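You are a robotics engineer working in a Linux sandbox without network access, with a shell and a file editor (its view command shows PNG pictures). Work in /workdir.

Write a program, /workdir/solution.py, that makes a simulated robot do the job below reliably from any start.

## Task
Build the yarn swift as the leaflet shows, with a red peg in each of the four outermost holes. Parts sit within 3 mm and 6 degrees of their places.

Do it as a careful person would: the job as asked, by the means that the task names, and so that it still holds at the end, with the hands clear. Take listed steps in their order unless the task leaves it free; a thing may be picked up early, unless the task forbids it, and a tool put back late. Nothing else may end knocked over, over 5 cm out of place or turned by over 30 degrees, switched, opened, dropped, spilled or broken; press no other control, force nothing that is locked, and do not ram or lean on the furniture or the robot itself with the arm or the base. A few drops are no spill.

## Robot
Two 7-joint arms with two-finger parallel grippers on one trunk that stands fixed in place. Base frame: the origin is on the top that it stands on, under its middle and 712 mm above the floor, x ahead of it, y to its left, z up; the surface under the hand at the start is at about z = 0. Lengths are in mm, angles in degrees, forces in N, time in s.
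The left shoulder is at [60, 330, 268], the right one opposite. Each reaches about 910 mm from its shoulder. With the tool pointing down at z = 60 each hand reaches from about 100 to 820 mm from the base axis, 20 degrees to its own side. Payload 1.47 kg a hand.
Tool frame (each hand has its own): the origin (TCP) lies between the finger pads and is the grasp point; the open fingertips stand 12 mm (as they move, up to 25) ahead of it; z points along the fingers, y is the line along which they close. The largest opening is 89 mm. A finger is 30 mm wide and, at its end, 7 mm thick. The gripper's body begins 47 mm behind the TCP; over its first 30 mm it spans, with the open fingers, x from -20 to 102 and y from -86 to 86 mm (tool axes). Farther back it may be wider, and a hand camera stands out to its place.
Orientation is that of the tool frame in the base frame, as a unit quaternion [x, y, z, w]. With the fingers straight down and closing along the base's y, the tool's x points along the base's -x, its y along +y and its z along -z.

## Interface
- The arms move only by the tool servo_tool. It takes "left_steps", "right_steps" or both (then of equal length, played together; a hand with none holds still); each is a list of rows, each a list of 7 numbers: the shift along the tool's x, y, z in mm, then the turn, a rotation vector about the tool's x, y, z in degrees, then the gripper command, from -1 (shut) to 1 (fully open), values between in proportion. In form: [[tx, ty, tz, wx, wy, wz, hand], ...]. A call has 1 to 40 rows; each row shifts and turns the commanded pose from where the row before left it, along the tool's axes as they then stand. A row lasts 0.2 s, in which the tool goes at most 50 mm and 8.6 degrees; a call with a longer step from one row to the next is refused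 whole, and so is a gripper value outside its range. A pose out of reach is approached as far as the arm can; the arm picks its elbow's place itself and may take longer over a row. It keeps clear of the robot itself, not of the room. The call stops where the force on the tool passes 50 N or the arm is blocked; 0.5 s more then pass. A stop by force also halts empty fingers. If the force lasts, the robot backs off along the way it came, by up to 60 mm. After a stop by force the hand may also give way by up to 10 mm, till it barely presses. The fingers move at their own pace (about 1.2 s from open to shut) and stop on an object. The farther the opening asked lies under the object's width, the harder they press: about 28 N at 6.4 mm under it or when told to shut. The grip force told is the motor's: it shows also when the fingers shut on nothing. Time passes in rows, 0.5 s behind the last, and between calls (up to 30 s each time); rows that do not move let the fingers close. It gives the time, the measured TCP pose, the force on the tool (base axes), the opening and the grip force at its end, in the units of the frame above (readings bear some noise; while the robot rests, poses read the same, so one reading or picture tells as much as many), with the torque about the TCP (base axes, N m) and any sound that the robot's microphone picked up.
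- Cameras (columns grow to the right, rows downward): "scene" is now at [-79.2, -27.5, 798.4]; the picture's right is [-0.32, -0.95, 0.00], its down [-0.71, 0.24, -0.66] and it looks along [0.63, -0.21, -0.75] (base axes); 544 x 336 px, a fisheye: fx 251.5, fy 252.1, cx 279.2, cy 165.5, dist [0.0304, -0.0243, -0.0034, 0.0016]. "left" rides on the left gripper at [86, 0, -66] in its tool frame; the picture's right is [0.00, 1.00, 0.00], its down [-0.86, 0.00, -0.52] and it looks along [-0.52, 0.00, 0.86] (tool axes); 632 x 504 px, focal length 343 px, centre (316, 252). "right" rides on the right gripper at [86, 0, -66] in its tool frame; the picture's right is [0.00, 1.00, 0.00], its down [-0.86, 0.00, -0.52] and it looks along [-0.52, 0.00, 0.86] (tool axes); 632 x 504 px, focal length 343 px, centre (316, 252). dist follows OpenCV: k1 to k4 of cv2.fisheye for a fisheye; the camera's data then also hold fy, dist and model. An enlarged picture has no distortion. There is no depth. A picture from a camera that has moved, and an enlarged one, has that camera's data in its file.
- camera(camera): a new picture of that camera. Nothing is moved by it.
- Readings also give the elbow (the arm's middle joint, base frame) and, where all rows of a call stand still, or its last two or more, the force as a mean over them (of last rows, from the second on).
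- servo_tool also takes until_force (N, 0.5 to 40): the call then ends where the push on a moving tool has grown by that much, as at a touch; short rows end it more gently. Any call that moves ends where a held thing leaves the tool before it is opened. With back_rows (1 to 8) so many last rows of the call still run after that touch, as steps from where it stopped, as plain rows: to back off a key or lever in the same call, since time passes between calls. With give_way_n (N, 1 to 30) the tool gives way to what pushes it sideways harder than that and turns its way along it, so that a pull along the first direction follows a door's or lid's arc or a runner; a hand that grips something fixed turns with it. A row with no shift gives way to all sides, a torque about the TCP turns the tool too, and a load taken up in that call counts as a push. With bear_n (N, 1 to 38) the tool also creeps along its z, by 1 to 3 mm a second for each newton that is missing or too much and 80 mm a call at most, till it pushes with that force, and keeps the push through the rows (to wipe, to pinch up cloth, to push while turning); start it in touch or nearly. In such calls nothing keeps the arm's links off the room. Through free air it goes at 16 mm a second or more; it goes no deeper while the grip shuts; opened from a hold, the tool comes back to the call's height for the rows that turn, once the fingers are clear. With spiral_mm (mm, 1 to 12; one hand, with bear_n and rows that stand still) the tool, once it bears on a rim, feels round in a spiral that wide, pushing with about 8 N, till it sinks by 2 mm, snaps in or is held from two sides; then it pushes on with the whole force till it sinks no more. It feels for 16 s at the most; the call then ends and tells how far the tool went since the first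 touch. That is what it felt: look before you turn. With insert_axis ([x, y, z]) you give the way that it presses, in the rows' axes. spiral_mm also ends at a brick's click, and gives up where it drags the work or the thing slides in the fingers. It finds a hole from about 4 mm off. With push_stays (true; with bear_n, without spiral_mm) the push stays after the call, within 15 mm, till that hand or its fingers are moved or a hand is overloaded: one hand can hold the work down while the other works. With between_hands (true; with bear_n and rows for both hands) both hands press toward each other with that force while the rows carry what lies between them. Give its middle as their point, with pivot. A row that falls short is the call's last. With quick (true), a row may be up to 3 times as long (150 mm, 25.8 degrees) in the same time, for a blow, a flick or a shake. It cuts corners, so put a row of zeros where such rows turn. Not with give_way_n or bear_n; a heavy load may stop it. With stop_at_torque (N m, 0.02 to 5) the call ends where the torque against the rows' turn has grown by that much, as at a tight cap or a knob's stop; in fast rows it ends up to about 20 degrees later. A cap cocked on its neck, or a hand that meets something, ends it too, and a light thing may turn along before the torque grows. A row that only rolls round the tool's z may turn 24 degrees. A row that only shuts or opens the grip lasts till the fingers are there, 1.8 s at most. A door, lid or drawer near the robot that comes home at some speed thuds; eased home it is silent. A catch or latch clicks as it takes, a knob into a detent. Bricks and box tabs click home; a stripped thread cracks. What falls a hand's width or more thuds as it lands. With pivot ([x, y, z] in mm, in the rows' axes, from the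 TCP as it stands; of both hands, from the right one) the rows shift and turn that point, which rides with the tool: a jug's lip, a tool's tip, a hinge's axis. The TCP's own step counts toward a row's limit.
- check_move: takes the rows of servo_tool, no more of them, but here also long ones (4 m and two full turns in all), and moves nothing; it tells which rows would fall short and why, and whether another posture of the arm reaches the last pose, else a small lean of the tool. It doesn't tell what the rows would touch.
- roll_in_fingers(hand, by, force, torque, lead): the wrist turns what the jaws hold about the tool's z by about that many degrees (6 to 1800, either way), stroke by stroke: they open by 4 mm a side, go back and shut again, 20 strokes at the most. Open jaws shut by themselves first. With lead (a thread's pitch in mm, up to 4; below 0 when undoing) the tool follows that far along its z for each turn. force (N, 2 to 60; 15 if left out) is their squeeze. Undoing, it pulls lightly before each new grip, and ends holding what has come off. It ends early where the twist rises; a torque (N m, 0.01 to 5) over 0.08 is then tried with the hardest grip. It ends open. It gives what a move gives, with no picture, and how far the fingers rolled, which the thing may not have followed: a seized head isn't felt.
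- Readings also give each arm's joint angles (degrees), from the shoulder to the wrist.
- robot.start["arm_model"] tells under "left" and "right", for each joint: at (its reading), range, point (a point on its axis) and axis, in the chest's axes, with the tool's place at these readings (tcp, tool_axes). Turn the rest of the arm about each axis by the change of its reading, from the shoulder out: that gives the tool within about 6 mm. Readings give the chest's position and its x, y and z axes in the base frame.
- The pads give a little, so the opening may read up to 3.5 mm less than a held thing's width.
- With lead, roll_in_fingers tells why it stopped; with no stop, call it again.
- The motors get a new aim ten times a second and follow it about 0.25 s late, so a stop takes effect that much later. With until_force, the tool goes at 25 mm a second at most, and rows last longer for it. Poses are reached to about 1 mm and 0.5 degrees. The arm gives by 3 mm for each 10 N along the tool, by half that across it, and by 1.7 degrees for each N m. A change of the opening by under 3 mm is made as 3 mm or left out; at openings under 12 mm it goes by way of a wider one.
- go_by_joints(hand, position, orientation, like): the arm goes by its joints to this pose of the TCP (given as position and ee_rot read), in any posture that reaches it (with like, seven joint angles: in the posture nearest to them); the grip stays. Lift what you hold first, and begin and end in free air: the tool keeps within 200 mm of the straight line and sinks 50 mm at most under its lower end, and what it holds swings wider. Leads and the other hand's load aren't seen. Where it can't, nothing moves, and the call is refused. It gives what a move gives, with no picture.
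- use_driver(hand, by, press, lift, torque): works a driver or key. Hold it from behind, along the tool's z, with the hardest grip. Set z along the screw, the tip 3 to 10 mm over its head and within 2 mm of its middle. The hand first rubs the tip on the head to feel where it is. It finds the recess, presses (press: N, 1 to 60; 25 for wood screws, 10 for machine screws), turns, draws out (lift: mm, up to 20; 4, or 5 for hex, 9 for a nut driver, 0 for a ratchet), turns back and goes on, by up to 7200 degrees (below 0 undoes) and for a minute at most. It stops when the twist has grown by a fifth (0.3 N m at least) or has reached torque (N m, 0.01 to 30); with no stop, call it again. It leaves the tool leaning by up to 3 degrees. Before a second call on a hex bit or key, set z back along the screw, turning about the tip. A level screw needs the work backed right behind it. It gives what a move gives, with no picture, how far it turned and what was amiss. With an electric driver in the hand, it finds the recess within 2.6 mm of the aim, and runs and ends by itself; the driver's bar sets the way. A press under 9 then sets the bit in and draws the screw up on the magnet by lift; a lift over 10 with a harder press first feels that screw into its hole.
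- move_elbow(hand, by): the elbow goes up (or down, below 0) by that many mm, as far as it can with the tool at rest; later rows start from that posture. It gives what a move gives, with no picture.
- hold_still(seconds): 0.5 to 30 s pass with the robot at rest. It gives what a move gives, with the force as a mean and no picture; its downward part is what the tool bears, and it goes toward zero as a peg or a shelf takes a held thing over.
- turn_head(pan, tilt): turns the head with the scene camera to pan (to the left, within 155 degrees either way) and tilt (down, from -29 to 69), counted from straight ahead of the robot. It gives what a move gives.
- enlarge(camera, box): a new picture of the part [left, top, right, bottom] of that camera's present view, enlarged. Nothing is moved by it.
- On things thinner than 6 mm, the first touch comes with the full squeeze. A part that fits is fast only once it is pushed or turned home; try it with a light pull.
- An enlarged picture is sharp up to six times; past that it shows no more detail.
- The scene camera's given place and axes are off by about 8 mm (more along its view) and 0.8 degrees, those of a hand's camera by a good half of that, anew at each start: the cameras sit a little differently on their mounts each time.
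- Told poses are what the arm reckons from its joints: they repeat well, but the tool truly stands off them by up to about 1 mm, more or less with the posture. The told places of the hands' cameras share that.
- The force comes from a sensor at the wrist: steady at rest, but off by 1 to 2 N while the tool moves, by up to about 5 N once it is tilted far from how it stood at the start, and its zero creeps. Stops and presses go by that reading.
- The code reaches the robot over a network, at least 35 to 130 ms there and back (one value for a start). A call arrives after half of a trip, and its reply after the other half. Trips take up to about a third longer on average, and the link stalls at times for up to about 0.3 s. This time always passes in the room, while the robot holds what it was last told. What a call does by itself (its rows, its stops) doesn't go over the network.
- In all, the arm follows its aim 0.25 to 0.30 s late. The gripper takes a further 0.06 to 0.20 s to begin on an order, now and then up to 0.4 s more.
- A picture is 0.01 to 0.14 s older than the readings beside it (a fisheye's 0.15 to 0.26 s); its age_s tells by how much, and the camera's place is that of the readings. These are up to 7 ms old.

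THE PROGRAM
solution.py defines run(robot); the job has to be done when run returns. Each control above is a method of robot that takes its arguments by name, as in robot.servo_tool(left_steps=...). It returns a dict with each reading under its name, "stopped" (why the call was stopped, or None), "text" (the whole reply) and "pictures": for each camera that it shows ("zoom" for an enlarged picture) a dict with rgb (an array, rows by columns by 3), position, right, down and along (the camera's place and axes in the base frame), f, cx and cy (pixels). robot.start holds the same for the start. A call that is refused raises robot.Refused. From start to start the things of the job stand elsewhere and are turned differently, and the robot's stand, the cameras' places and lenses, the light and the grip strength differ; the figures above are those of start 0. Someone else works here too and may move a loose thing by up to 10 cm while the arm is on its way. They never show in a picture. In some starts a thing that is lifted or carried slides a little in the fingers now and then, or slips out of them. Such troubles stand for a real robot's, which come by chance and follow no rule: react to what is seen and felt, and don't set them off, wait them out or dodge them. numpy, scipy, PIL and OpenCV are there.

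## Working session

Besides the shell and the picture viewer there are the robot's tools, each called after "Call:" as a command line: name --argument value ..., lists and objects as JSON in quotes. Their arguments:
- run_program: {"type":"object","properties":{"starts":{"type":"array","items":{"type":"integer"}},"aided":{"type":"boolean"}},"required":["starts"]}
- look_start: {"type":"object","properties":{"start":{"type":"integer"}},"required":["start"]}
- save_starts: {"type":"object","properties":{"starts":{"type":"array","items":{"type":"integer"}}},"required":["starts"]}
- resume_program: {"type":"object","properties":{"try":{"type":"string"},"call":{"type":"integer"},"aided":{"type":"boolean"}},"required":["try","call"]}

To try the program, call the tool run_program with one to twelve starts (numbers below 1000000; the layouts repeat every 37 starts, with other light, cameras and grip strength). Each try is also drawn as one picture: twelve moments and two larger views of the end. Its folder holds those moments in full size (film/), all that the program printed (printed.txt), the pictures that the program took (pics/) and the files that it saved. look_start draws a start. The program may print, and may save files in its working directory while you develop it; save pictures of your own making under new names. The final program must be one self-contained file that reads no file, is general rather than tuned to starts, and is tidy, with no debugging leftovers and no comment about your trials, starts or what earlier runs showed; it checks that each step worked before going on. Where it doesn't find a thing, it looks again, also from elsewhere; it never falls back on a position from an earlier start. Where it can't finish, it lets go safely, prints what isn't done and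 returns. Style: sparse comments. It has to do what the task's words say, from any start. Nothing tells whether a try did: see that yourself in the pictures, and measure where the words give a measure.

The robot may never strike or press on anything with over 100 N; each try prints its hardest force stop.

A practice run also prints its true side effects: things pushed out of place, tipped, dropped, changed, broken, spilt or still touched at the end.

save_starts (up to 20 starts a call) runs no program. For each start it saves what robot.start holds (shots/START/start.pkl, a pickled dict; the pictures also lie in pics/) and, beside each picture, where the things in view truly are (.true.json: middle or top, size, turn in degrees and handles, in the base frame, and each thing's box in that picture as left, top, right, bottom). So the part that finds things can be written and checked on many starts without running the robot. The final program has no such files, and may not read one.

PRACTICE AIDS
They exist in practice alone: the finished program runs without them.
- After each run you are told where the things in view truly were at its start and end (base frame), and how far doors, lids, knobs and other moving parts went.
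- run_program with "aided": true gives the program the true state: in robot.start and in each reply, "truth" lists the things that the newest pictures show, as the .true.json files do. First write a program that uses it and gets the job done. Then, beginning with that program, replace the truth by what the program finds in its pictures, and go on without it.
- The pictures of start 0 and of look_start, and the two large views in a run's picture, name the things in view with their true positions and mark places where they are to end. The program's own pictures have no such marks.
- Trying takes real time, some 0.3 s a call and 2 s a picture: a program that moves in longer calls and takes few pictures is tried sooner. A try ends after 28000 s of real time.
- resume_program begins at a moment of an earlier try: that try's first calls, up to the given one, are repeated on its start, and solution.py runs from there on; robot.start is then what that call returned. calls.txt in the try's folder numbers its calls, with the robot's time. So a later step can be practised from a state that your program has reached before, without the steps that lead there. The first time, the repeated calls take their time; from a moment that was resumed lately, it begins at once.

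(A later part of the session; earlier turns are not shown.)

```bash
cd /workdir && cat src/e_arm.py src/f_bench.py
```

```text
# ---------------------------------------------------------------- moving

class Trouble(Exception):
    """A step went wrong in a way that another attempt may mend."""


HAND_BODY = np.vstack(
    [surface(solid, 13) for solid in (box((-20, 20), (-52, 52), (-75, -47)),
                                      box((-32, 32), (-52, 52), (-110, -80)),
                                      box((-59, -32), (-18, 18), (-126, -84)),
                                      box((69, 103), (-15, 15), (-84, -48)),
                                      box((45, 75), (-7, 7), (-120, -84)))] +
    [surface(post(0, 0, 52, (-220, -120)), 26), surface(post(0, 0, 70, (-330, -230)), 35)])


def hand_points(opening):
    tip, y = finger_reach(opening), opening / 2
    links = [(x, s * (y + 17 + 31 * t), tip - 38 - 30 * t)
             for x in (-9, 9) for s in (-1, 1) for t in np.linspace(0, 1, 5)]
    return np.vstack([HAND_BODY, links] + [surface(s, 10) for s in finger_solids(opening)])


def tool_pose(point, yaw, pitch=0.0):
    """Fingers down with the camera toward yaw; a positive pitch lowers the camera."""
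    return shift(*point) @ turn(z=yaw) @ turn(x=180) @ turn(y=-pitch)


def lifted(pose, height):
    return shift(z=height) @ pose


def column(pose, height):
    return [lifted(pose, z) for z in np.linspace(0, height, int(abs(height) / 15) + 2)]


def is_clear(poses, points, solids, margin):
    """Whether the points keep their margin (one, or one for each pose) from the solids."""
    cloud = apply(np.array(poses), points)
    margin = np.broadcast_to(margin, len(poses))[:, None]
    low, high = cloud.min(1) - margin, cloud.max(1) + margin
    for solid in solids:
        centre, extent = solid.pose[:3, 3], np.abs(solid.pose[:3, :3]) @ solid.half
        near = ((low < centre + extent) & (high > centre - extent)).all(1)
        if near.any() and (solid.distance(cloud[near]) < margin[near]).any():
            return False
    return True


class Arm:
    def __init__(self, robot, name, readings):
        self.robot, self.name, self.readings = robot, name, readings
        shoulder = np.add(readings["chest position"], robot.start["arm_model"][name]["point"][0])
        self.base = shoulder * (1, 1, 0)
        self.mount_error = np.zeros(6)
        self.grip_command = 1.0

    @property
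    def pose(self):
        axes = Rotation.from_quat(self.readings[f"{self.name}_ee_rot"]).as_matrix()
        return frame(axes, self.readings[f"{self.name}_position"])

    @property
    def opening(self):
        return self.readings[f"{self.name}_opening"]

    def to_polar(self, pose):
        """Azimuth, radius, height, spin and two leans, all reckoned round the arm's base."""
        offset = pose[:3, 3] - self.base
        axes = turn(z=-heading(offset)) @ pose
        lean = unit(np.array([axes[1, 2], -axes[0, 2], 0])) * angle(-UP, axes[:3, 2])
        spin = heading((turn(*-lean) @ axes)[:, 0])
        return np.array([heading(offset), norm(offset[:2]), offset[2], spin, *lean[:2]])

    def from_polar(self, q):
        return (shift(*self.base) @ turn(z=q[0]) @ shift(q[1], 0, q[2]) @ turn(q[4], q[5])
                @ tool_pose((0, 0, 0), q[3]))

    def strain(self, pose):
        """A cost for holding the tool so; infinite where the arm surely cannot."""
        q = self.to_polar(pose)
        wrist = norm((apply(pose, (0, 0, -270)) - self.base)[:2])
        if not 170 < wrist < 700 or q[1] < 85 or abs(q[0]) > 130 or abs(q[3]) > 155:
            return np.inf
        return (q[3] / 100) ** 4 + max(0, 205 - wrist, wrist - 650) / 12

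    def sweep(self, start, end, bulge=0.0, lag=0.0):
        """Poses round the base, swinging outward by bulge and spinning early or late by lag."""
        a, b = self.to_polar(start), self.to_polar(end)
        d = b - a
        length = norm(np.r_[np.radians(d[0]) * max(a[1], b[1]), d[1:3]]) + 2 * abs(bulge)
        turning = abs(d[0] + d[3]) + abs(lag) * 2 + norm(d[4:])
        swing = np.array([0, bulge, 0, lag, 0, 0])
        return [self.from_polar(a + d * t + swing * np.sin(np.pi * t))
                for t in np.linspace(0, 1, 2 * int(max(length / 40, turning / 7)) + 3)]

    def row(self, step):
        return [float(v) for v in step] + [self.grip_command]

    def can_follow(self, *paths):
        poses = [self.pose]
        for path in paths:
            poses += path[:-2:len(path) // 16 + 1] + path[-2:]
        rows = [self.row(untwist(inv(a) @ b)) for a, b in zip(poses, poses[1:])]
        try:
            reply = self.robot.check_move(**{f"{self.name}_steps": rows})
        except self.robot.Refused:
            return False
        return "fall short" not in reply["text"]

    def play(self, rows, **options):
        """Returns why the rows were stopped, or None."""
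        for i in range(0, len(rows), 40):
            reply = self.robot.servo_tool(**{f"{self.name}_steps": rows[i:i + 40]}, **options)
            self.readings.update(reply)
            if reply["stopped"]:
                return reply["stopped"]
        return None

    def move(self, poses, stride=45.0, touch=None):
        """Follows the poses. With touch (N) it may end early, and tells whether it did."""
        rows, last = [], self.pose
        for pose in poses:
            step = untwist(inv(last) @ pose)
            n = int(max(norm(step[:3]) / stride, norm(step[3:]) / 8.4)) + 1
            rows += [self.row(np.r_[apply(turn(*-step[3:] * i / n), step[:3]), step[3:]] / n)
                     for i in range(n)]
            last = pose
        rest = [self.row(np.zeros(6))] * 2
        stopped = self.play(rows + rest, **({"until_force": touch} if touch else {}))
        if stopped and (not touch or "left the tool" in stopped):
            raise Trouble(stopped)
        if not stopped and norm(self.pose[:3, 3] - last[:3, 3]) > 10:
            raise Trouble("the arm fell short")
        return bool(stopped)

    def set_fingers(self, opening):
        self.grip_command = float(np.clip(opening / 44.5 - 1, -1, 1))
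        if self.play([self.row(np.zeros(6))]):
            self.play([self.row(np.zeros(6))])

    def raise_elbow(self):
        self.readings.update(self.robot.move_elbow(hand=self.name, by=100))

    def view(self, picture):
        return View(picture, self.mount_error, self.pose[:3, 3], self.opening)

    def look(self):
        self.readings.update(self.robot.camera(camera=self.name))
        return self.view(self.readings["pictures"][self.name])

    def zoom(self, view, point, radius):
        """An enlarged view of what lies within the radius of a point."""
        half = np.clip(view.f * radius / norm(point - view.pose[:3, 3]), 45, 240)
        centre = np.clip(view.project(point), half, view.size - half)
        corners = [int(v) for v in (*(centre - half), *(centre + half))]
        return self.view(self.robot.enlarge(camera=self.name, box=corners)["pictures"]["zoom"])


# ---------------------------------------------------------------- the bench

ENOUGH = 0.55  # of a shape's edges borne out, for it to count as seen


class Part:
    def __init__(self, name, shape, pose=None):
        self.name, self.shape, self.pose = name, shape, pose

    @property
    def solids(self):
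        return [] if self.pose is None else [s.moved(self.pose) for s in self.shape.solids]

    @property
    def centre(self):
        return self.pose[:3, 3]


def level(pose):
    return shift(*pose[:3, 3]) @ turn(z=heading(pose[:, 0]))


class Seat:
    """A place for a part: on which other part, how placed on that, and how far it slides in."""

    def __init__(self, shape, base, offset, depth):
        self.shape, self.base, self.offset, self.depth = shape, base, offset, depth

    @property
    def pose(self):
        if self.base is None:
            return self.offset
        return None if self.base.pose is None else level(self.base.pose) @ self.offset

    def is_near(self, part, across=8.0, along=100.0, tilt=20.0):
        if part.shape is not self.shape or part.pose is None or self.pose is None:
            return False
        off = inv(self.pose if self.base is None else self.base.pose @ self.offset) @ part.pose
        upright = abs(off[2, 2]) if self.shape is COLLAR else off[2, 2]
        return norm(off[:2, 3]) < across and abs(off[2, 3]) < along \
            and upright > np.cos(np.radians(tilt))

    def holds(self, part):
        return self.is_near(part, 4.0, 2.5, 5.0) and (self.shape.is_round or abs(
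            wrap(heading(part.pose[:, 0]) - heading(self.pose[:, 0]), 180)) < 10)


def is_green(tones):
    return (tones[..., 0] < -0.13) & (tones[..., 1] < -0.05) & (tones[..., 1] > -0.4)


def table_grid(pitch):
    x, y = np.meshgrid(np.arange(0, 520, pitch), np.arange(-1000, 1000, pitch))
    return np.stack([x, y, np.full(x.shape, MAT_TOP)], -1)


def largest_patch(mask):
    mask = cv2.morphologyEx(mask.astype(np.uint8), cv2.MORPH_OPEN, np.ones((3, 3)))
    count, labels = cv2.connectedComponents(cv2.dilate(mask, np.ones((15, 15))))
    return (labels == np.bincount(labels.ravel(), mask.ravel(), count).argmax()) & (mask > 0)


def mat_from_head(robot):
    """Roughly where the green mat lies."""
    grid = table_grid(5)
    for pan in (0, -35, 35):
        robot.turn_head(pan=pan, tilt=62)
        robot.hold_still(seconds=0.5)
        picture = robot.camera(camera="scene")["pictures"]["scene"]
        axes = np.array([picture[k] for k in ("right", "down", "along")])
        rays = (grid - picture["position"]) @ axes.T
        off_axis = np.arctan2(norm(rays[..., :2]), rays[..., 2])[..., None]
        pixels = unit(rays[..., :2]) * off_axis * picture["f"] + (picture["cx"], picture["cy"])
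        rgb = cv2.blur(np.asarray(picture["rgb"], np.float32), (3, 3))
        mat = largest_patch(is_green(log_tones(cv2.remap(rgb, np.float32(pixels), None,
                                                         cv2.INTER_LINEAR))))
        if mat.sum() > 800:
            return grid[mat]
    raise Trouble("the green mat is not in sight")


def mat_in_views(views):
    """The pose that covers most green, and the share of the mat that is seen green there."""
    grid, found = table_grid(4), []
    for yaw in range(-10, 11):
        turned = shift(265) @ turn(z=yaw) @ shift(-265)
        green = np.zeros(grid.shape[:2], bool)
        for view in views:
            pixels = np.float32(view.project(apply(turned, grid)))
            green |= is_green(cv2.remap(view.tones, pixels, None, cv2.INTER_NEAREST))
        share = cv2.blur(cv2.blur(np.float32(green), (71, 191)), (5, 5))
        centre = apply(turned, grid.reshape(-1, 3)[share.argmax()])
        found.append((shift(*centre[:2]) @ turn(z=yaw), share.max()))
    return max(found, key=lambda result: result[1])


class Bench:
    """What is known of the things on the table, and the means to look at them and move there."""

    def __init__(self, robot):
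        self.robot, self.arm, self.held = robot, None, None
        self.parts, self.stack, self.holes = [], [], []

    def start(self):
        readings = dict(self.robot.start)
        arms = [Arm(self.robot, name, readings) for name in ("left", "right")]
        patch = mat_from_head(self.robot)
        side = np.sign(patch[:, 1].mean())
        self.arm, self.idle = arms if side > 0 else arms[::-1]
        inner_end = side * np.percentile(side * patch[:, 1], 0.5)
        self.board = shift(np.percentile(patch[:, 0], 99) - 138, inner_end + side * 380)
        note('head', self.board[:3, 3])  #D
        self.park_idle_arm(-side)
        self.furnish()
        self.arm.move([lifted(self.arm.pose, max(0, 330 - self.arm.pose[2, 3]))])
        for _ in range(3):
            views = self.survey()
            self.board, share = mat_in_views(views)
            note('mat', untwist(self.board), share)  #D
            self.furnish()
            if share > 0.65 and self.calibrate(views):
                break
        else:
            raise Trouble("the board could not be measured")
        tones = np.vstack([view.tones[is_green(view.tones)] for view in views])
        self.tint = np.median(tones, 0)
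        self.list_parts()
        self.take_stock(views)

    def list_parts(self):
        self.foot = foot = Part("bottom foot", BOTTOM_FOOT, self.board @ JIG)
        self.spindle = Part("spindle", SPINDLE, self.board @ SPINDLE_STAND)
        plain, teal = Part("plain arm", PLAIN_ARM), Part("teal arm", TEAL_ARM)
        self.parts = [foot, Part("cross foot", CROSS_FOOT), self.spindle, Part("collar", COLLAR),
                      plain, teal] + [Part("peg", PEG, self.board @ at) for at in PEG_STANDS]
        self.stack = [Seat(CROSS_FOOT, foot, turn(z=90), 24),
                      Seat(SPINDLE, foot, shift(z=36), 20),
                      Seat(COLLAR, foot, shift(z=23), 68),
                      Seat(PLAIN_ARM, foot, shift(z=43) @ turn(z=45), 46),
                      Seat(TEAL_ARM, plain, turn(z=90), 46)]
        self.holes = [Seat(PEG, bar, shift(side * PEG_HOLES[-1], 0, 40), 15)
                      for bar in (plain, teal) for side in (-1, 1)]

    def park_idle_arm(self, side):
        idle = self.idle
        y = side * max(abs(idle.base[1]), side * self.board[1, 3] + 650)
        spot = np.array([340.0, y, 330.0])
        away = idle.to_polar(idle.pose)
        away[1], away[2] = min(away[1], 480), max(away[2], 300)
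        away = idle.from_polar(away)
        idle.move([away] + idle.sweep(away, tool_pose(spot, heading(spot - idle.base)))[::2])

    def furnish(self):
        """The things that stay put: table and mat, stands, leaflet, walls, the robot itself."""
        def on_board(solids):
            return [solid.moved(self.board) for solid in solids]

        self.ground = [box((-1500, 1500), (-1500, 1500), (-200, 0))]
        self.ground += on_board([box((-140, 140), (-380, 380), (-100, MAT_TOP))])
        self.stands = [Seat(PEG, None, self.board @ at, 15) for at in PEG_STANDS]
        self.stands.append(Seat(SPINDLE, None, self.board @ SPINDLE_STAND, 22))
        self.blocks = on_board(
            [Solid(shift(*stand[:2, 3], 14), (12, 12, 8)) for stand in PEG_STANDS] +
            [Solid(shift(*SPINDLE_STAND[:2, 3], 17), (13, 13, 11))] +
            [box((-6, 46), (s * 98, s * 117), (6, 16)) for s in (-1, 1)])
        self.fixtures = on_board([Solid(shift(149) @ turn(y=36) @ shift(8, 0, 165), (8, 212, 165))])
        self.fixtures += [post(-15, 0, 50, (0, 90)), post(-25, 0, 50, (90, 800))]
        self.keep_out = on_board([box((270, 600), (-1500, 1500), (170, 900)),
                                  box((370, 600), (-1500, 1500), (0, 900)),
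                                  box((240, 600), (-212, 212), (0, 120)),
                                  box((-600, 600), (890, 1200), (0, 900))])
        self.keep_out.append(post(-10, 0, 61, (0, 95)))
        for x, y, _ in (self.arm.base, self.idle.base):
            self.fixtures += [post(x, y, 63, (0, 12)), post(x, y, 47, (0, 330))]
            self.keep_out += [post(x, y, 69, (0, 330)), post(x, y, 95, (215, 330)),
                              box((x - 100, x + 80), (y - 35, y + 35), (34, 90))]
        if self.idle.pose[2, 3] < 400:
            self.keep_out.append(box((-300, 105), (-90, 90), (-500, 15)).moved(self.idle.pose))

    def things(self, *but):
        return self.blocks + [s for part in self.parts if part not in but for s in part.solids]

    def hiding(self, *but):
        return self.things(*but) + self.fixtures

    def obstacles(self, *but):
        return self.things(*but) + self.fixtures + self.keep_out

    def route(self, start, end, points, solids, floor=0.0):
        """Up, round the arm's base and down again, no higher than leaves room."""
        lowest = max(start[2, 3], floor)
        for margin, rise in itertools.product((22, 10), (0, 20, 45, 75, 110, 160, 220)):
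            a = lifted(start, lowest + rise - start[2, 3])
            b = lifted(end, max(0, lowest + rise - end[2, 3]))
            ends = column(start, a[2, 3] - start[2, 3])[1:] + column(end, b[2, 3] - end[2, 3])
            if not is_clear(ends, points, solids, 1.0):
                continue
            for bulge, lag in itertools.product((0, 70, -60), (0, 40, -40)):
                sweep = self.arm.sweep(a, b, bulge, lag)
                steps = np.arange(len(sweep))
                margins = np.minimum(margin, 2 + 5 * np.minimum(steps, steps[::-1]))
                if ((bulge == lag == 0 or np.isfinite(max(map(self.arm.strain, sweep[1:-1]))))
                        and is_clear(sweep, points, solids + self.ground, margins)):
                    return sweep[::2] + [end]
        return None

    def free_route(self, end, opening):
        start = self.arm.pose
        floor = 200 if norm(start[:2, 3] - end[:2, 3]) > 60 else 0
        return self.route(start, end, hand_points(opening), self.obstacles(), floor)

    def go(self, end):
        """Takes the empty hand to a pose; tells whether there was a way."""
        if not np.isfinite(self.arm.strain(end)):
            return False
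        path = self.free_route(end, self.arm.opening)
        if not path or not self.arm.can_follow(path):
            note('no way', untwist(end), bool(path))  #D
            return False
        self.arm.move(path)
        return True

    def survey(self, x=115, spin=None, span=330):
        """Views from above along the board; with a spin, from the side."""
        spots = [apply(self.board, (x, y, 330)) for y in np.linspace(-span, span, 3 + span // 200)]
        if self.arm.pose[1, 3] > self.board[1, 3]:
            spots.reverse()
        self.arm.set_fingers(89)
        views = [self.arm.look() for spot in spots
                 if self.go(tool_pose(spot, heading(spot - self.arm.base) + spin if spin else 0))]
        if not views:
            raise Trouble("the hand can't get to where it sees the board")
        return views

    def calibrate(self, views):
        """Finds the camera's mount error and the board from the mat's outline and grid."""
        views, error = list(views), self.arm.mount_error
        for y, spin in ((60, 110), (0, 0), (-60, -110)):
            spot = apply(self.board, (40, y, 200))
            if self.go(tool_pose(spot, heading(spot - self.arm.base) + spin)):
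                if not spin:
                    self.arm.raise_elbow()
                views.append(self.arm.look())
        outline = [(MAT_EDGE, np.eye(4)), (BOTTOM_FOOT, JIG)] + [(PEG, p) for p in PEG_STANDS]

        def refine(guess, shapes, reaches):
            def layout(x):
                error[:] = (guess + x)[:6]
                board = self.board @ twist((guess + x)[6:])
                return [(view, shape, board @ at, ()) for view in views for shape, at in shapes]
            return guess + adjust(layout, (3, 3, 8, 0.5, 0.5, 0.5, 8, 8, 0, 0, 0, 1), reaches)

        for _ in range(3):
            x = refine(np.zeros(12), outline, (22, 10, 4, 1.5))
            x = refine(x, [(MAT_GRID, np.eye(4))], (1.5, 1.5))
            board = self.board @ twist(x[6:])
            shares = [support([(view, MAT_GRID, board, ())]) for view in views]
            rim = support([(view, MAT_EDGE, board, ()) for view in views])
            note('cal', x, untwist(board), np.array(shares), '%.2f' % rim)  #D
            if sorted(shares)[1] > 0.3 and rim > 0.3:
                self.board = board
                self.furnish()
                return True
        return False

    def follow_board(self, views):
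        """The board lies loose: if it was pushed, all that is on it is looked for further on."""
        board, others = self.board, self.hiding()
        for shape, reaches in ((MAT_EDGE, (20, 8, 3, 1)), (MAT_GRID, (1.5, 1.5))):
            share, motion = fit([(shape, board, others)], views, board, (6, 6, 0, 0, 0, 1), reaches)
            board = motion @ board
        note('board', '%.2f' % share, moved(self.board, board))  #D
        if share > 0.35:
            for part in self.parts:
                if part.pose is not None:
                    part.pose = board @ inv(self.board) @ part.pose
            self.board = board
            self.furnish()

    def locate(self, part, guesses, views, sigma=None, pivot=None):
        """Takes the pose near the guesses that the views bear out best; tells if there is one."""
        shape, others = part.shape, self.hiding(part)
        sigma = sigma or ((3, 3, 1.5, 1.5, 1.5, 0) if shape.is_round else (3, 3, 1.5, 0.7, 1, 2))
        best, found = 0.0, None
        for guess in guesses:
            share, motion = fit([(shape, guess, others)], views,
                                guess if pivot is None else pivot, sigma)
            if share > best:
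                best, found = share, motion @ guess
        if found is not None: note('locate' if best > ENOUGH else 'MISS', part.name, [v.id for v in views], len(guesses), '%.2f' % best, moved(guesses[0] if part.pose is None else part.pose, found), truth(part, found))  #D
        if best > ENOUGH:
            part.pose = found
        return best > ENOUGH

    def track(self, part, views):
        return part.pose is not None and self.locate(part, [part.pose], views)

    def find(self, part, views):
        """Searches the views for a part: first where it belongs, then however it may lie."""
        shape = part.shape
        seats = [seat for seat in self.stack + self.holes + self.stands
                 if seat.shape is shape and seat.pose is not None
                 and not any(map(seat.is_near, self.parts))]
        if self.locate(part, [seat.pose for seat in seats], views):
            return True
        twins = [solid for other in self.parts if other.shape.colour == shape.colour
                 for solid in other.solids]
        evidence = [Evidence(view, shape.colour, self.tint, self.things(), self.fixtures + twins)
                    for view in views]
        corners = np.array([(-60, -650), (600, 650)]) + (0, self.board[1, 3])
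        guesses = search(shape, evidence, *corners)
        if shape is not COLLAR:
            guesses += [guess @ turn(x=180) for guess in guesses]
        if shape is SPINDLE:
            guesses += search_by_top(shape, evidence, *corners)
        note('find', part.name, len(guesses))  #D
        return self.locate(part, guesses, views, (3, 3, 2, 3, 3, 0 if shape.is_round else 2))

    def is_filled(self, seat):
        return any(seat.holds(part) for part in self.parts if part is not self.held)

    def steps_done(self):
        return max((n for n, seat in enumerate(self.stack, 1) if self.is_filled(seat)), default=0)

    def built_parts(self):
        pegs = [part for part in self.parts
                if part is not self.held and any(hole.holds(part) for hole in self.holes)]
        return self.parts[:self.steps_done() + 1] + pegs

    def loose_parts(self):
        built = self.built_parts()
        return [part for part in self.parts if part not in built]

    def take_stock(self, views):
        """Measures all parts anew. Those built in under the arms may be hidden, but can't leave."""
        self.follow_board(views)
        done = self.steps_done()
        captive = self.parts[:min(done + 1, 4)] if done else []
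        lost = [part for part in self.parts if not self.track(part, views) and part not in captive]
        for part in lost:
            part.pose = None
        for part in lost:
            self.find(part, views)
```

```bash
cd /workdir && cat src/g_handle.py src/h_job.py src/z_run.py
```

```text
# ---------------------------------------------------------------- handling

HOVER = 25
FINGER_ROOM = ((24, 8), (12, 6), (12, 3), (7, 1.5))  # spare opening and margin, the best first

Plan = namedtuple("Plan", "grip width spare way_out seat")


def is_upright(pose):
    return abs(pose[2, 2]) > 0.7


def grips(part):
    """Ways to hold a part as it lies: cost, tool pose and the width between the fingers."""
    shape, axes = part.shape, part.pose[:3, :3]
    leans = (0, 15, 30, -15, -30)

    def pinch(origin, along, yaw, pitch, width, depth):
        corner = np.clip(pitch / 3, -15, 15)
        rise = (15 - abs(corner)) * abs(np.sin(np.radians(pitch)))
        return (origin @ tool_pose((along, 0, rise - depth), yaw, pitch)
                @ shift(-corner, 0, -finger_reach(width)))

    if shape.is_round and is_upright(part.pose):
        origin = part.pose @ turn(x=0 if axes[2, 2] > 0 else 180)
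        width = 2 * shape.half[0]
        for yaw, pitch in itertools.product(range(0, 360, 15), leans):
            if shape is COLLAR:
                yield abs(pitch) / 8, pinch(origin, 0, yaw, pitch, width, 7), width
            else:
                yield abs(pitch) / 8, origin @ tool_pose((0, 0, 33), yaw, pitch), width
        return
    if shape.is_round:
        along, across = axes[:, 2], unit(np.cross(UP, axes[:, 2]))
        width, height = 15 if shape is PEG else 2 * shape.half[0], shape.half[0]
        spots = {PEG: (12, 2), SPINDLE: (20, 0, -25), COLLAR: (0,)}[shape]
        leans, gaps = (-50, -30, 0, 20), (1.5,)
    else:
        k = 1 if abs(axes[2, 1]) < abs(axes[2, 2]) else 2
        along, across = axes[:, 0], axes[:, k] * np.sign(np.cross(axes[:, 0], axes[:, k])[2])
        width, height = 2 * shape.half[k], shape.half[3 - k]
        spots = [side * (shape.half[1] + d) for d in (23, 40, 60) for side in (-1, 1)]
        gaps = (2.5, 6)
    origin = frame(np.column_stack([along, across, np.cross(along, across)]), part.centre)
    for spot, yaw, pitch, gap in itertools.product(spots, (0, 180), leans, gaps):
        yield (abs(pitch) / 6 + abs(abs(spot) - abs(spots[0])) / 8 + gap / 2,
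               pinch(origin, spot, yaw, pitch, width, height - gap), width)


def alike(shape):
    """The turns after which a shape looks the same."""
    flips = (0, 180) if shape is COLLAR else (0,)
    return [turn(z=spin) @ turn(x=flip)
            for spin in range(0, 360, 15 if shape.is_round else 180) for flip in flips]


class Handler(Bench):
    """Takes parts and puts them into seats."""

    def load(self, part, grip, width):
        return np.vstack([hand_points(width), apply(inv(grip), part.shape.body)])

    def puts(self, grip, seats):
        """For a grip: cost and seat of each way round in which the part can be put down."""
        for rank, seat in enumerate(seats):
            pose = seat.pose
            for symmetry in alike(seat.shape):
                put = pose @ symmetry @ grip
                if angle(put[:3, 2], -UP) < (33 if seat.base else 75) and abs(put[2, 1]) < 0.15:
                    cost = rank / 2 + self.arm.strain(put) + 20 * abs(put[2, 1])
                    if np.isfinite(cost):
                        yield cost, Seat(seat.shape, seat.base, seat.offset @ symmetry, seat.depth)

    def has_room(self, part, seat, grip, width):
        return is_clear(column(seat.pose @ grip, seat.depth + HOVER), hand_points(width + 12),
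                        self.obstacles(part) + self.ground, 0.5)

    def way_out(self, part, pick, width):
        """Shifts that free a part: upward, and aside first if anything is over it."""
        body, load = part.shape.body, self.load(part, inv(part.pose) @ pick, width)
        things, fixed = self.things(part), self.fixtures + self.keep_out
        rise = 25 + next((z for z in range(5, 120, 5)
                          if is_clear([lifted(part.pose, z)], body, things + self.ground, 2)), 5)
        if any(seat.is_near(part) for seat in self.stack + self.holes + self.stands):
            return [shift(z=rise)]
        up = column(lifted(pick, 10), 150)
        if is_clear(up, load, fixed, 5) and is_clear(up, load, things, -1.5):
            return [shift(z=rise)]
        for distance, direction in itertools.product((15, 30, 60, 100), range(0, 360, 30)):
            aside = apply(turn(z=direction), (distance, 0, 0))
            slide = [shift(*aside * t + 4 * UP) @ pick for t in np.linspace(0.3, 1, 6)]
            if (np.isfinite(self.arm.strain(slide[-1])) and is_clear(slide, load, things + fixed, 1)
                    and is_clear(column(slide[-1], 150), load, things + fixed, 7)):
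                return [shift(z=4), shift(*aside + 4 * UP), shift(*aside + rise * UP)]
        return None

    def plan(self, part, seats):
        """A grip and a seat such that the arm can take the part and put it there."""
        arm, solids = self.arm, self.obstacles(part)
        picks, options = [], []
        for cost, pick, width in grips(part):
            cost += arm.strain(pick)
            if not np.isfinite(cost) or not is_clear([pick], hand_points(width), self.ground, 0):
                continue
            for cramp, (spare, margin) in enumerate(FINGER_ROOM):
                if is_clear(column(pick, 80), hand_points(width + spare), solids, margin):
                    grip, spin = inv(part.pose) @ pick, arm.to_polar(pick)[3]
                    for put_cost, seat in self.puts(grip, seats):
                        spinning = abs(arm.to_polar(seat.pose @ grip)[3] - spin) / 150
                        options.append((cost + 1.5 * cramp + put_cost + spinning, len(picks), seat))
                    picks.append((pick, grip, width, spare))
                    break
        failures = np.zeros(len(picks))
        for total, n, seat in sorted(options, key=lambda option: option[0]):
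            pick, grip, width, spare = picks[n]
            if failures[n] >= 4 or not self.has_room(part, seat, grip, width):
                continue
            way_out = self.way_out(part, pick, width)
            approach = way_out and self.free_route(lifted(pick, 80), width + spare)
            carry = approach and self.route(way_out[-1] @ pick,
                                            lifted(seat.pose @ grip, seat.depth + HOVER),
                                            self.load(part, grip, width), solids)
            if carry and arm.can_follow(approach, [pick], carry, [seat.pose @ grip]):
                note('plan', part.name, '%.1f' % total, failures.sum(), spare, way_out[-1][:3, 3], arm.to_polar(pick), arm.to_polar(seat.pose @ grip), 'z %.0f' % carry[0][2, 3])  #D
                return Plan(grip, width, spare, way_out, seat)
            failures[n] += 1 if approach and arm.can_follow(approach, [pick]) else 4
            if np.count_nonzero(failures) > 20:
                break
        note('no plan', part.name, len(picks), len(options), failures.sum())  #D
        return None

    def take(self, part, plan):
        arm, views = self.arm, []
        arm.set_fingers(plan.width + plan.spare)
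        if not self.go(lifted(part.pose @ plan.grip, 80)):
            raise Trouble(f"there is no way to the {part.name}")
        planned = part.pose
        for height in (40, 0):
            views.append(arm.look())
            guesses = [part.pose]
            if part.shape is SPINDLE and not is_upright(part.pose):
                views.append(arm.zoom(views[-1], part.centre, 55))
                guesses.append(part.pose @ turn(x=180))
            if not (self.locate(part, guesses, views) and planned[:, 2] @ part.pose[:, 2] > 0
                    and support([(views[-1], part.shape, part.pose, self.hiding(part))]) > 0.45):
                raise Trouble(f"the {part.name} doesn't lie as it was seen")
            pick = lifted(part.pose @ plan.grip, height)
            if arm.move([lifted(pick, 38), pick], stride=5, touch=6) \
                    and arm.pose[2, 3] > part.pose[2] @ plan.grip[:, 3] + 3:
                raise Trouble(f"the fingers met something above the {part.name}")
        arm.set_fingers(0)
        note('shut', arm.opening, plan.width, moved(part.pose @ plan.grip, arm.pose))  #D
        if not plan.width - 4 < arm.opening < plan.width + 5:
            raise Trouble(f"the fingers missed the {part.name}")
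        self.held, self.width, self.in_hand = part, arm.opening, inv(arm.pose) @ part.pose
        self.in_hand[1, 3] = 0
        arm.move([step @ arm.pose for step in plan.way_out], stride=10)
        self.measure_held([arm.look()])

    def is_holding(self):
        return self.held is not None and self.arm.opening > self.width - 8

    def measure_held(self, views):
        """Sees how the part sits in the fingers, in which it may have slid or swung."""
        part, tool = self.held, self.arm.pose
        if not self.is_holding():
            raise Trouble(f"the {part.name} slipped out of the fingers")
        pads = tool @ shift(z=finger_reach(self.width) - 10)
        play = 1.5 if part.shape.is_round else 0.4
        sigma = (3, 0.5, 3, play, 4, play)
        part.pose = tool @ self.in_hand
        slid = [shift(z=-drop) @ pads @ turn(y=swing) @ inv(pads) @ part.pose
                for drop in (0, 8, 16) for swing in range(-30, 31, 6)]
        if not any(self.locate(part, guesses, views, sigma, pads) for guesses in ([part.pose], slid)):
            raise Trouble(f"the {part.name} can't be made out in the fingers")
        self.in_hand = inv(tool) @ part.pose

    def measure_swift(self, views):
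        """Measures what is built so far: all of it, then the arms, which turn and rock."""
        built = self.built_parts()
        for group, movers, sigma in ((built[:2], built, (1, 1, 0.5, 0, 0, 0.3)),
                                     (built[4:], built[4:], (1.5, 1.5, 0.3, 1, 1, 1.5))):
            if group:
                items = [(part.shape, part.pose, self.hiding(part)) for part in group]
                share, motion = fit(items, views, shift(*group[0].centre), sigma)
                note('swift', group[0].name, '%.2f' % share, moved(group[0].pose, motion @ group[0].pose), truth(group[0], motion @ group[0].pose))  #D
                for part in movers if share > ENOUGH else ():
                    part.pose = motion @ part.pose
        return share > ENOUGH

    def close_look(self, seat, point):
        """Measures the held part and its seat in the same pictures; tells if the seat was seen."""
        view = self.arm.look()
        views = [view, self.arm.zoom(view, point, 55)]
        self.measure_held(views)
        return seat.base is None or self.measure_swift(views)

    def carry(self, seat):
        part, grip = self.held, inv(self.in_hand)
        path = self.route(self.arm.pose, lifted(seat.pose @ grip, seat.depth + HOVER),
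                          self.load(part, grip, self.width), self.obstacles(part))
        if not path or not self.arm.can_follow(path, [seat.pose @ grip]):
            return False
        self.arm.move(path, stride=30)
        return True

    def align(self, seat):
        """Brings the held part to just above the mouth of its seat."""
        part, arm = self.held, self.arm
        bottom = -Z * part.shape.half[2]
        for attempt in range(6):
            if not self.close_look(seat, apply(seat.pose, bottom) + UP * (seat.depth + 15)):
                raise Trouble("the swift isn't as it was seen")
            goal = lifted(seat.pose, seat.depth + 3)
            if seat.base and part.shape in (COLLAR, PLAIN_ARM, TEAL_ARM):
                goal[:2, 3] = apply(self.spindle.pose, Z * SPINDLE.half[2])[:2]
            error = apply(goal, bottom) - apply(part.pose, bottom)
            askew = norm(untwist(goal @ inv(part.pose))[3:])
            note('align', error, '%.1f' % askew)  #D
            if norm(error[:2]) < 0.5 + 0.1 * attempt and abs(error[2]) < 1.5 and askew < 1.2:
                return
            if not self.has_room(part, seat, inv(self.in_hand), self.width - 6):
                raise Trouble(f"the {part.name} sits too far askew in the fingers")
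            target = goal @ inv(self.in_hand)
            arm.move([lifted(target, max(6, -error[2])), target], stride=4)

    def lower(self, seat):
        """Lowers the held part until it rests; tells whether it went into its seat."""
        part, arm = self.held, self.arm
        goal = lifted(self.true_place(seat), -1.5) if part.shape is not PEG else lifted(
            part.pose, seat.pose[2, 3] - part.centre[2] + 0.5)
        end = shift(*goal[:3, 3] - part.centre) @ arm.pose
        for _ in range(3):
            height = arm.pose[2, 3]
            touched = arm.move([end], stride=2, touch=5)
            if not touched or arm.pose[2, 3] < end[2, 3] + 3 or arm.pose[2, 3] > height - 1:
                break
        seen = self.close_look(seat, seat.pose[:3, 3] - UP * part.shape.half[2] / 2)
        note('lowered', touched, arm.pose[:3, 3] - end[:3, 3], untwist(inv(seat.pose) @ part.pose))  #D
        return seen and seat.is_near(part, 4, 5)

    def true_place(self, seat):
        """A seat's pose if the spindle stands straight and the arms lie as in the leaflet."""
        if seat.base is None:
            return seat.pose
        hub = level(self.foot.pose)
        base = inv(hub) @ seat.base.pose
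        return hub @ shift(z=base[2, 3]) @ turn(z=45 * round(heading(base[:, 0]) / 45)) @ seat.offset

    def straighten(self, seat):
        """Draws the seated part, and with it the spindle and the arms, to its true place."""
        part, arm = self.held, self.arm
        for _ in range(3):
            error = (self.true_place(seat)[:3, 3] - part.centre) * (1, 1, 0)
            target = shift(*error) @ arm.pose
            note('straighten', error)  #D
            if norm(error) < 1 or not is_clear([target], hand_points(self.width + 12),
                                               self.fixtures + self.keep_out, 1):
                return
            arm.move([target], stride=2, touch=4)
            if norm(error) > 4:
                hub = shift(*seat.base.centre)
                swing = [heading(apply(inv(hub), p)) for p in (part.centre, part.centre + error)]
                for other in self.built_parts()[4:]:
                    other.pose = hub @ turn(z=swing[1] - swing[0]) @ inv(hub) @ other.pose
            self.close_look(seat, part.centre + error)

    def release(self):
        part, self.held = self.held, None
        self.arm.set_fingers(self.arm.opening + 12)
        self.arm.move([lifted(self.arm.pose, 60)], stride=15)
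        return part

    def insert(self, seat):
        """Puts the part that hovers over its seat into it, and sees that it stays there."""
        part, arm = self.held, self.arm
        for _ in range(3):
            self.align(seat)
            above = lifted(arm.pose, 8)
            if self.lower(seat):
                break
            arm.move([above], stride=6)
        else:
            raise Trouble(f"the {part.name} doesn't go in")
        if seat.base and part.shape is not CROSS_FOOT:
            self.straighten(seat)
        self.release()
        view = arm.look()
        views = [view, arm.zoom(view, part.centre, 60)]
        if seat.base:
            self.measure_swift(views)
        if not self.locate(part, [seat.pose], views):
            part.pose = None
            raise Trouble(f"the {part.name} isn't where it was put")
        if seat.base and part.shape in (COLLAR, PLAIN_ARM):
            self.track(self.spindle, views)

    def transfer(self, part, seats):
        """Moves a part into one of the seats; tells whether there was a way to try."""
        plan = self.plan(part, seats)
        if plan:
            self.take(part, plan)
            if not self.carry(plan.seat):
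                raise Trouble(f"there is no way for the {part.name}")
            self.insert(plan.seat)
            self.arm.raise_elbow()
        return plan is not None


# ---------------------------------------------------------------- the job

class Job(Handler):
    def open_seats(self):
        """The seats that are to be filled next; of the holes, the farthest from the pegs first."""
        done, pegs = self.steps_done(), self.stands[0].pose[:3, 3]
        return self.stack[done:done + 1] or sorted(
            (hole for hole in self.holes if not self.is_filled(hole)),
            key=lambda hole: -norm(hole.pose[:3, 3] - pegs))

    def room_for(self, seat):
        """The space that has to be free for a seat; for a bar, down to the mat."""
        pose = seat.pose if seat.base is self.foot or self.steps_done() > 3 else (
            self.stack[3].pose @ seat.offset)
        l, w, h = seat.shape.half
        return box((-l, l), (-w, w), (-h + 8 if seat.shape.is_round else -60, 100)).moved(pose)

    def free_spots(self, part):
        """Seats on the mat where a part can lie out of the way, the best first."""
        shape = part.shape
        rest, height = shape.rests[-1 if shape in (PEG, SPINDLE) else 0]
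        poses = np.array([self.board @ shift(x, y, MAT_TOP + height) @ turn(z=yaw) @ rest
                          for x in range(-110, 111, 20) for y in range(-350, 351, 25)
                          for yaw in {COLLAR: (0,), PEG: range(0, 360, 45), SPINDLE:
                                      range(0, 360, 45)}.get(shape, range(0, 180, 15))])
        points = apply(poses, shape.body[::len(shape.body) // 50 | 1])
        taken = self.obstacles(part) + [self.room_for(seat) for seat in self.stack]
        room = np.min([solid.distance(points).min(1) for solid in taken], 0)
        scores = (np.minimum(room, 70 if shape.is_round else 25)
                  - norm(poses[:, :3, 3] - part.centre) / 20
                  - np.maximum(0, 240 - norm(poses[:, :3, 3] - self.arm.base)) / 2)
        scores[room < 10] = -np.inf
        for _ in range(24):
            best = scores.argmax()
            if np.isfinite(scores[best]):
                yield Seat(shape, None, poses[best], 0)
                scores[norm(points - points[best]).max(1) < 30] = -np.inf

    def could_move(self, part, pose, seats):
        now, part.pose = part.pose, pose
        plan = self.plan(part, seats)
        part.pose = now
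        return plan is not None

    def set_aside(self, part, onward=None):
        """Lays a part on a free spot, from which it can be taken to one of the onward seats."""
        note('set aside', part.name)  #D
        return any((not onward or self.could_move(part, spot.pose, onward))
                   and self.transfer(part, [spot]) for spot in self.free_spots(part))

    def clear_round(self, solids, margin, but):
        """Sets aside a loose part that lies within the margin of the solids, if there is one."""
        return any(self.set_aside(other) for other in self.loose_parts()
                   if other is not but and other.pose is not None
                   and not any(seat.is_near(other) for seat in self.stands + self.holes)
                   and not is_clear([other.pose], other.shape.body, solids, margin))

    def free_stands(self, part):
        return [stand for stand in self.stands if stand.shape is part.shape
                and not any(stand.is_near(other) for other in self.parts if other is not self.held)]

    def hunt(self, part):
        """Looks for a part from other sides, and beyond the ends of the board."""
        for x, spin, span in ((115, None, 600), (-10, 75, 450), (-10, -75, 450), (115, None, 250)):
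            self.take_stock(self.survey(x, spin, span))
            if part.pose is not None:
                return True
        return False

    def fill(self, seats):
        """Does one thing toward filling one of the seats; tells whether there was any to do."""
        def urgency(part):
            return (part.pose is None, not any(seat.is_near(part) for seat in seats),
                    any(stand.is_near(part) for stand in self.stands))

        for part in sorted((p for p in self.loose_parts() if p.shape is seats[0].shape), key=urgency):
            note('=====', part.name)  #D
            if part.pose is None:
                return self.hunt(part)
            stands = self.free_stands(part)
            if (self.clear_round([self.room_for(seats[0])], 8, part)
                    or self.transfer(part, seats)
                    or self.transfer(part, stands)
                    or self.clear_round(part.solids, 45, part)
                    or self.set_aside(part, stands or seats)
                    or self.clear_round([self.room_for(seats[0])], 45, part)):
                return True
        return False

    def set_down(self):
        """Puts the held part back in a stand or on a free spot."""
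        part, grip = self.held, inv(self.in_hand)
        seats = self.free_stands(part) + list(self.free_spots(part))
        for _, seat in sorted(self.puts(grip, seats), key=lambda put: put[0])[:60]:
            if self.has_room(part, seat, grip, self.width) and self.carry(seat):
                return self.insert(seat)

    def free_hand(self):
        """Lets go of whatever is held, gently, and takes the hand up."""
        arm = self.arm
        with suppress(Trouble):
            if self.is_holding():
                self.set_down()
        with suppress(Trouble):
            if self.is_holding():
                arm.move([lifted(arm.pose, 25 - arm.pose[2, 3])], stride=4, touch=3)
        self.held = None
        if arm.grip_command == -1:
            arm.set_fingers(arm.opening + 12)
        for _ in range(2):
            with suppress(Trouble):
                arm.move([lifted(arm.pose, max(0, 220 - arm.pose[2, 3]))], stride=20)
                arm.raise_elbow()
                return

    def build(self):
        """Works until a fresh look shows all seats filled, or nothing more can be tried."""
        fresh = True
        for _ in range(45):
            seats = self.open_seats()
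            try:
                if seats and self.fill(seats):
                    fresh = False
                    continue
                if fresh:
                    return
            except Trouble as trouble:
                print(f"Looking again: {trouble}")
                note('TROUBLE', trouble)  #D
            self.free_hand()
            with suppress(Trouble):
                self.take_stock(self.survey())
                fresh = True

    def undone(self):
        return [part.name for part in self.loose_parts()] if self.parts else ["all parts"]


def run(robot):
    job = Job(robot)
    try:
        job.start()
        job.build()
    except (Trouble, robot.Refused) as trouble:
        print(f"Stopped: {trouble}")
        if job.parts:
            job.free_hand()
    missing = job.undone()
    print(f"Not in place: {', '.join(missing)}." if missing else "The yarn swift is built.")
```

```bash
cd /workdir && cat build.py dev/recorder.py dev/common.py dev/v.py ev.sh lg.sh; ls runs; df -h . | tail -1
```

```text
import glob,sys,os
src=''.join(open(f).read() for f in sorted(glob.glob('/workdir/src/[a-z]_*.py')))
if 'final' in sys.argv:
    src=''.join(l for l in src.splitlines(True) if not l.rstrip().endswith('#D'))
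else:
    for a in sys.argv[1:]: src+=open(a).read()
    src+=open('/workdir/dev/recorder.py').read()
compile(src,'solution.py','exec')
open('/workdir/solution.py','w').write(src); print(len(src.splitlines()),'lines')


# ================================================================ development only
import pickle, time, traceback
np.set_printoptions(precision=1, suppress=True, linewidth=200)
_LOG = open('log.txt', 'w')
_REC = open('views.pkl', 'wb')
_S = dict(truth={}, n=0, job=None, calls=0, t=0)
_NAMES = {'cross foot': 'swift cross foot', 'collar': 'swift collar', 'plain arm': 'plain swift arm', 'teal arm': 'teal swift arm',
          'peg': 'swift peg', 'spindle': 'swift spindle', 'bottom foot': 'swift bottom foot'}
def note(*a):
    print('[%d %.0f]' % (_S['calls'], _S['t']), *a, file=_LOG, flush=True)
def moved(a, b):
    return np.r_[b[:3, 3] - a[:3, 3], untwist(b @ inv(a))[3:]]
def truth(part, pose):
    c = [t for t in _S['truth'] or [] if t['name'] == _NAMES[part.name]]
    if not c or pose is None: return ''
    t = min(c, key=lambda t: norm(pose[:3, 3] - t['centre']))
    return 'T %s %s/%s e%s' % (t['centre'], t['yaw'], t['tilt'], np.round(pose[:3, 3] - t['centre'], 1))
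class _Robot:
    def __init__(s, r): s._r = r; s.start = r.start; s.Refused = r.Refused
    def __getattr__(s, name):
        f = getattr(s._r, name)
        def call(**kw):
            _S['calls'] += 1
            r = f(**kw)
            _S['t'] = r.get('t', _S['t'])
            if name == 'camera': _S['truth'] = r.get('truth')
            if name == 'check_move':
                if 'fall short' in r['text']: note('   .check', r['text'][:150])
            elif r.get('stopped') or r.get('heard') or 'out of reach' in r['text'] and name != 'move_elbow':
                h = _S['job'].arm.name if _S['job'].arm else 'right'
                note('   .%s' % name, r.get('stopped'), r.get('heard', ''), 'OUT OF REACH' * ('out of reach' in r['text']), r.get(h + '_position'), r.get(h + '_contact_force'), r.get(h + '_opening'))
            return r
        return call
_view = Arm.view
def _rec_view(self, picture):
    v = _view(self, picture); v.id = _S['n']; _S['n'] += 1
    j = _S['job']
    pickle.dump(dict(id=v.id, png=cv2.imencode('.png', v.rgb, [cv2.IMWRITE_PNG_COMPRESSION, 1])[1], pic={k: x for k, x in picture.items() if k != 'rgb'},
                     tool=self.pose, opening=self.opening, mount=self.mount_error.copy(), truth=_S['truth'], tint=getattr(j, 'tint', None), board=j.board,
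                     parts=[(p.name, p.pose) for p in j.parts], held=j.parts.index(j.held) if j.held else None, in_hand=getattr(j, 'in_hand', None), arm=self.name,
                     readings={k: x for k, x in self.readings.items() if k not in ('pictures', 'truth', 'text')}), _REC)
    _REC.flush()
    return v
Arm.view = _rec_view
_init = Job.__init__
def _job_init(self, robot):
    _init(self, robot); _S['job'] = self
Job.__init__ = _job_init
_run = run
def run(robot):
    t0, c0 = time.time(), time.process_time()
    try:
        _run(_Robot(robot))
    except Exception:
        note('CRASH', traceback.format_exc()); print('CRASH', traceback.format_exc()[-200:])
    note('real %.0f cpu %.0f pictures %d' % (time.time() - t0, time.process_time() - c0, _S['n']))
import glob,pickle,sys,time,os
src=''.join(open(f).read() for f in sorted(glob.glob('/workdir/src/[a-y]_*.py')))
open('/tmp/all.py','w').write(src)
exec(compile(src,'/tmp/all.py','exec'))
def note(*a): print(*a)
np.set_printoptions(precision=2,suppress=True,linewidth=170)
def overlay(view,items,scale=2,crop=None):
    im=cv2.resize(view.rgb,None,fx=scale,fy=scale,interpolation=cv2.INTER_CUBIC)
    for it in items:
        shape,pose=it[:2]; others=it[2] if len(it)>2 else ()
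        _,px,_,_=view.outline(shape,pose,others)
        for u in px:
            cv2.circle(im,tuple(int(round(v*16)) for v in ((u+.5)*scale-.5)),14,(255,0,255),-1,cv2.LINE_AA,4)
    if crop is not None: im=im[int(crop[1]*scale):int(crop[3]*scale),int(crop[0]*scale):int(crop[2]*scale)]
    return im
def save(ims,name='/workdir/pics/a.png',cols=2):
    h=max(i.shape[0] for i in ims);w=max(i.shape[1] for i in ims)
    M=np.zeros((h*((len(ims)+cols-1)//cols),w*cols,3),'u1')
    for k,i in enumerate(ims): M[k//cols*h:k//cols*h+i.shape[0],k%cols*w:k%cols*w+i.shape[1]]=i
    cv2.imwrite(name,M[...,::-1])
SHAPES={'cross foot':CROSS_FOOT,'collar':COLLAR,'plain arm':PLAIN_ARM,'teal arm':TEAL_ARM,'peg':PEG,'spindle':SPINDLE,'bottom foot':BOTTOM_FOOT}
def moved(a, b): return np.r_[b[:3, 3] - a[:3, 3], untwist(b @ inv(a))[3:]]
def truth(*a): return ''
def load(run):
    f=open(glob.glob(f'/workdir/runs/{run}/views.pkl')[0],'rb'); R=[]
    try:
        while 1: R.append(pickle.load(f))
    except EOFError: pass
    return R
def mkview(r,mount=None):
    v=View(dict(r['pic'],rgb=cv2.imdecode(r['png'],1)),r['mount'] if mount is None else mount,r['tool'][:3,3],r['opening']); v.id=r['id']; return v
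class FakeRobot:
    start=pickle.load(open('/workdir/shots/1/start.pkl','rb'))
    class Refused(Exception): pass
    def check_move(s,**k): return dict(text='every row is in reach')
def mkjob(r):
    rob=FakeRobot(); j=Job(rob); rd=dict(r['readings']); j.arm=Arm(rob,r['arm'],rd); j.idle=Arm(rob,'left' if r['arm']=='right' else 'right',rd)
    j.arm.mount_error[:]=r['mount']; j.board=r['board']; j.tint=r['tint']; j.furnish()
    if hasattr(j,'list_parts'): j.list_parts()
    else: j.parts=[Part(n,SHAPES[n]) for n,_ in r['parts']]
    for p,(n,P) in zip(j.parts,r['parts']): p.pose=P
    if r['held'] is not None: j.held=j.parts[r['held']]; j.in_hand=r['in_hand']
    return j
# v.py RUN scale id id ... : views with the beliefs recorded at the next view drawn in (suffix ! for no overlay)
exec(open('/workdir/dev/common.py').read())
R=load(sys.argv[1]); sc=float(sys.argv[2]); ims=[]
for a in sys.argv[3:]:
    i=int(a.rstrip('!')); r=R[i]; v=mkview(r)
    n=next((x for x in R[i+1:] if x['pic']['f']<400),R[-1])
    items=[] if a.endswith('!') else [(SHAPES[k],P) for k,P in n['parts'] if P is not None]
    items=[(s,P,[so.moved(Q) for t,Q in items if Q is not P for so in t.solids]) for s,P in items]
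    im=overlay(v,items,sc); cv2.putText(im,str(i),(5,18),0,.6,(255,255,0),2); ims.append(im)
save(ims,cols=min(len(ims),int(1950/(632*sc))))
#!/bin/bash
# events only: ev.sh RUN [from-regex] [lines]
W=${W:-160} ./lg.sh $1 "${2:-=====}" 5000 | grep -E "plan |set aside|TROUBLE|find |LEFT|limit|CRASH|real |no way|thud|MISS|\] [0-9][0-9]+ 0\.|DROP" | awk '{k=$3 $4; if (k==p) n++; else {if(n>1) print "   (x" n+1 ")"; n=0}; if (n<2) print; p=k}' | head -${3:-40}
#!/bin/bash
# compact log view: lg.sh RUN [from-regex] [lines]
sed -n "/${2:-.}/,\$p" runs/$1/log.txt | sed -E -e 's/\.0([], ])/\1/g' -e 's/  +/ /g' -e 's/\[ /[/g' -e 's/ \]/]/g' -e 's/the force on the tool changed by as much as was asked; the commanded pose now lies on the row.s line, as far along as the tool got/TOUCH/' -e 's/stopped in row ([0-9]+) \((left|right) hand\):/r\1/' -e 's/the held thing left the tool;[^[]*/LEFT THE TOOL /' -e 's/, / /g' | cut -c1-${W:-190} | head -${3:-60}
002_start1
004_start0
005_start0
006_start12
007_start0
008_start1
008_start10
008_start12
008_start14
008_start16
008_start19
008_start2
008_start22
008_start26
008_start3
008_start30
008_start5
009_start1
010_start1
011_start0
012_start0
013_start0
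013_start13
013_start4
013_start6
014_start4
015_start4
016_start0
016_start12
016_start13
016_start6
017_start5
/dev/vda        252G  2.7G   79G   4% /
```

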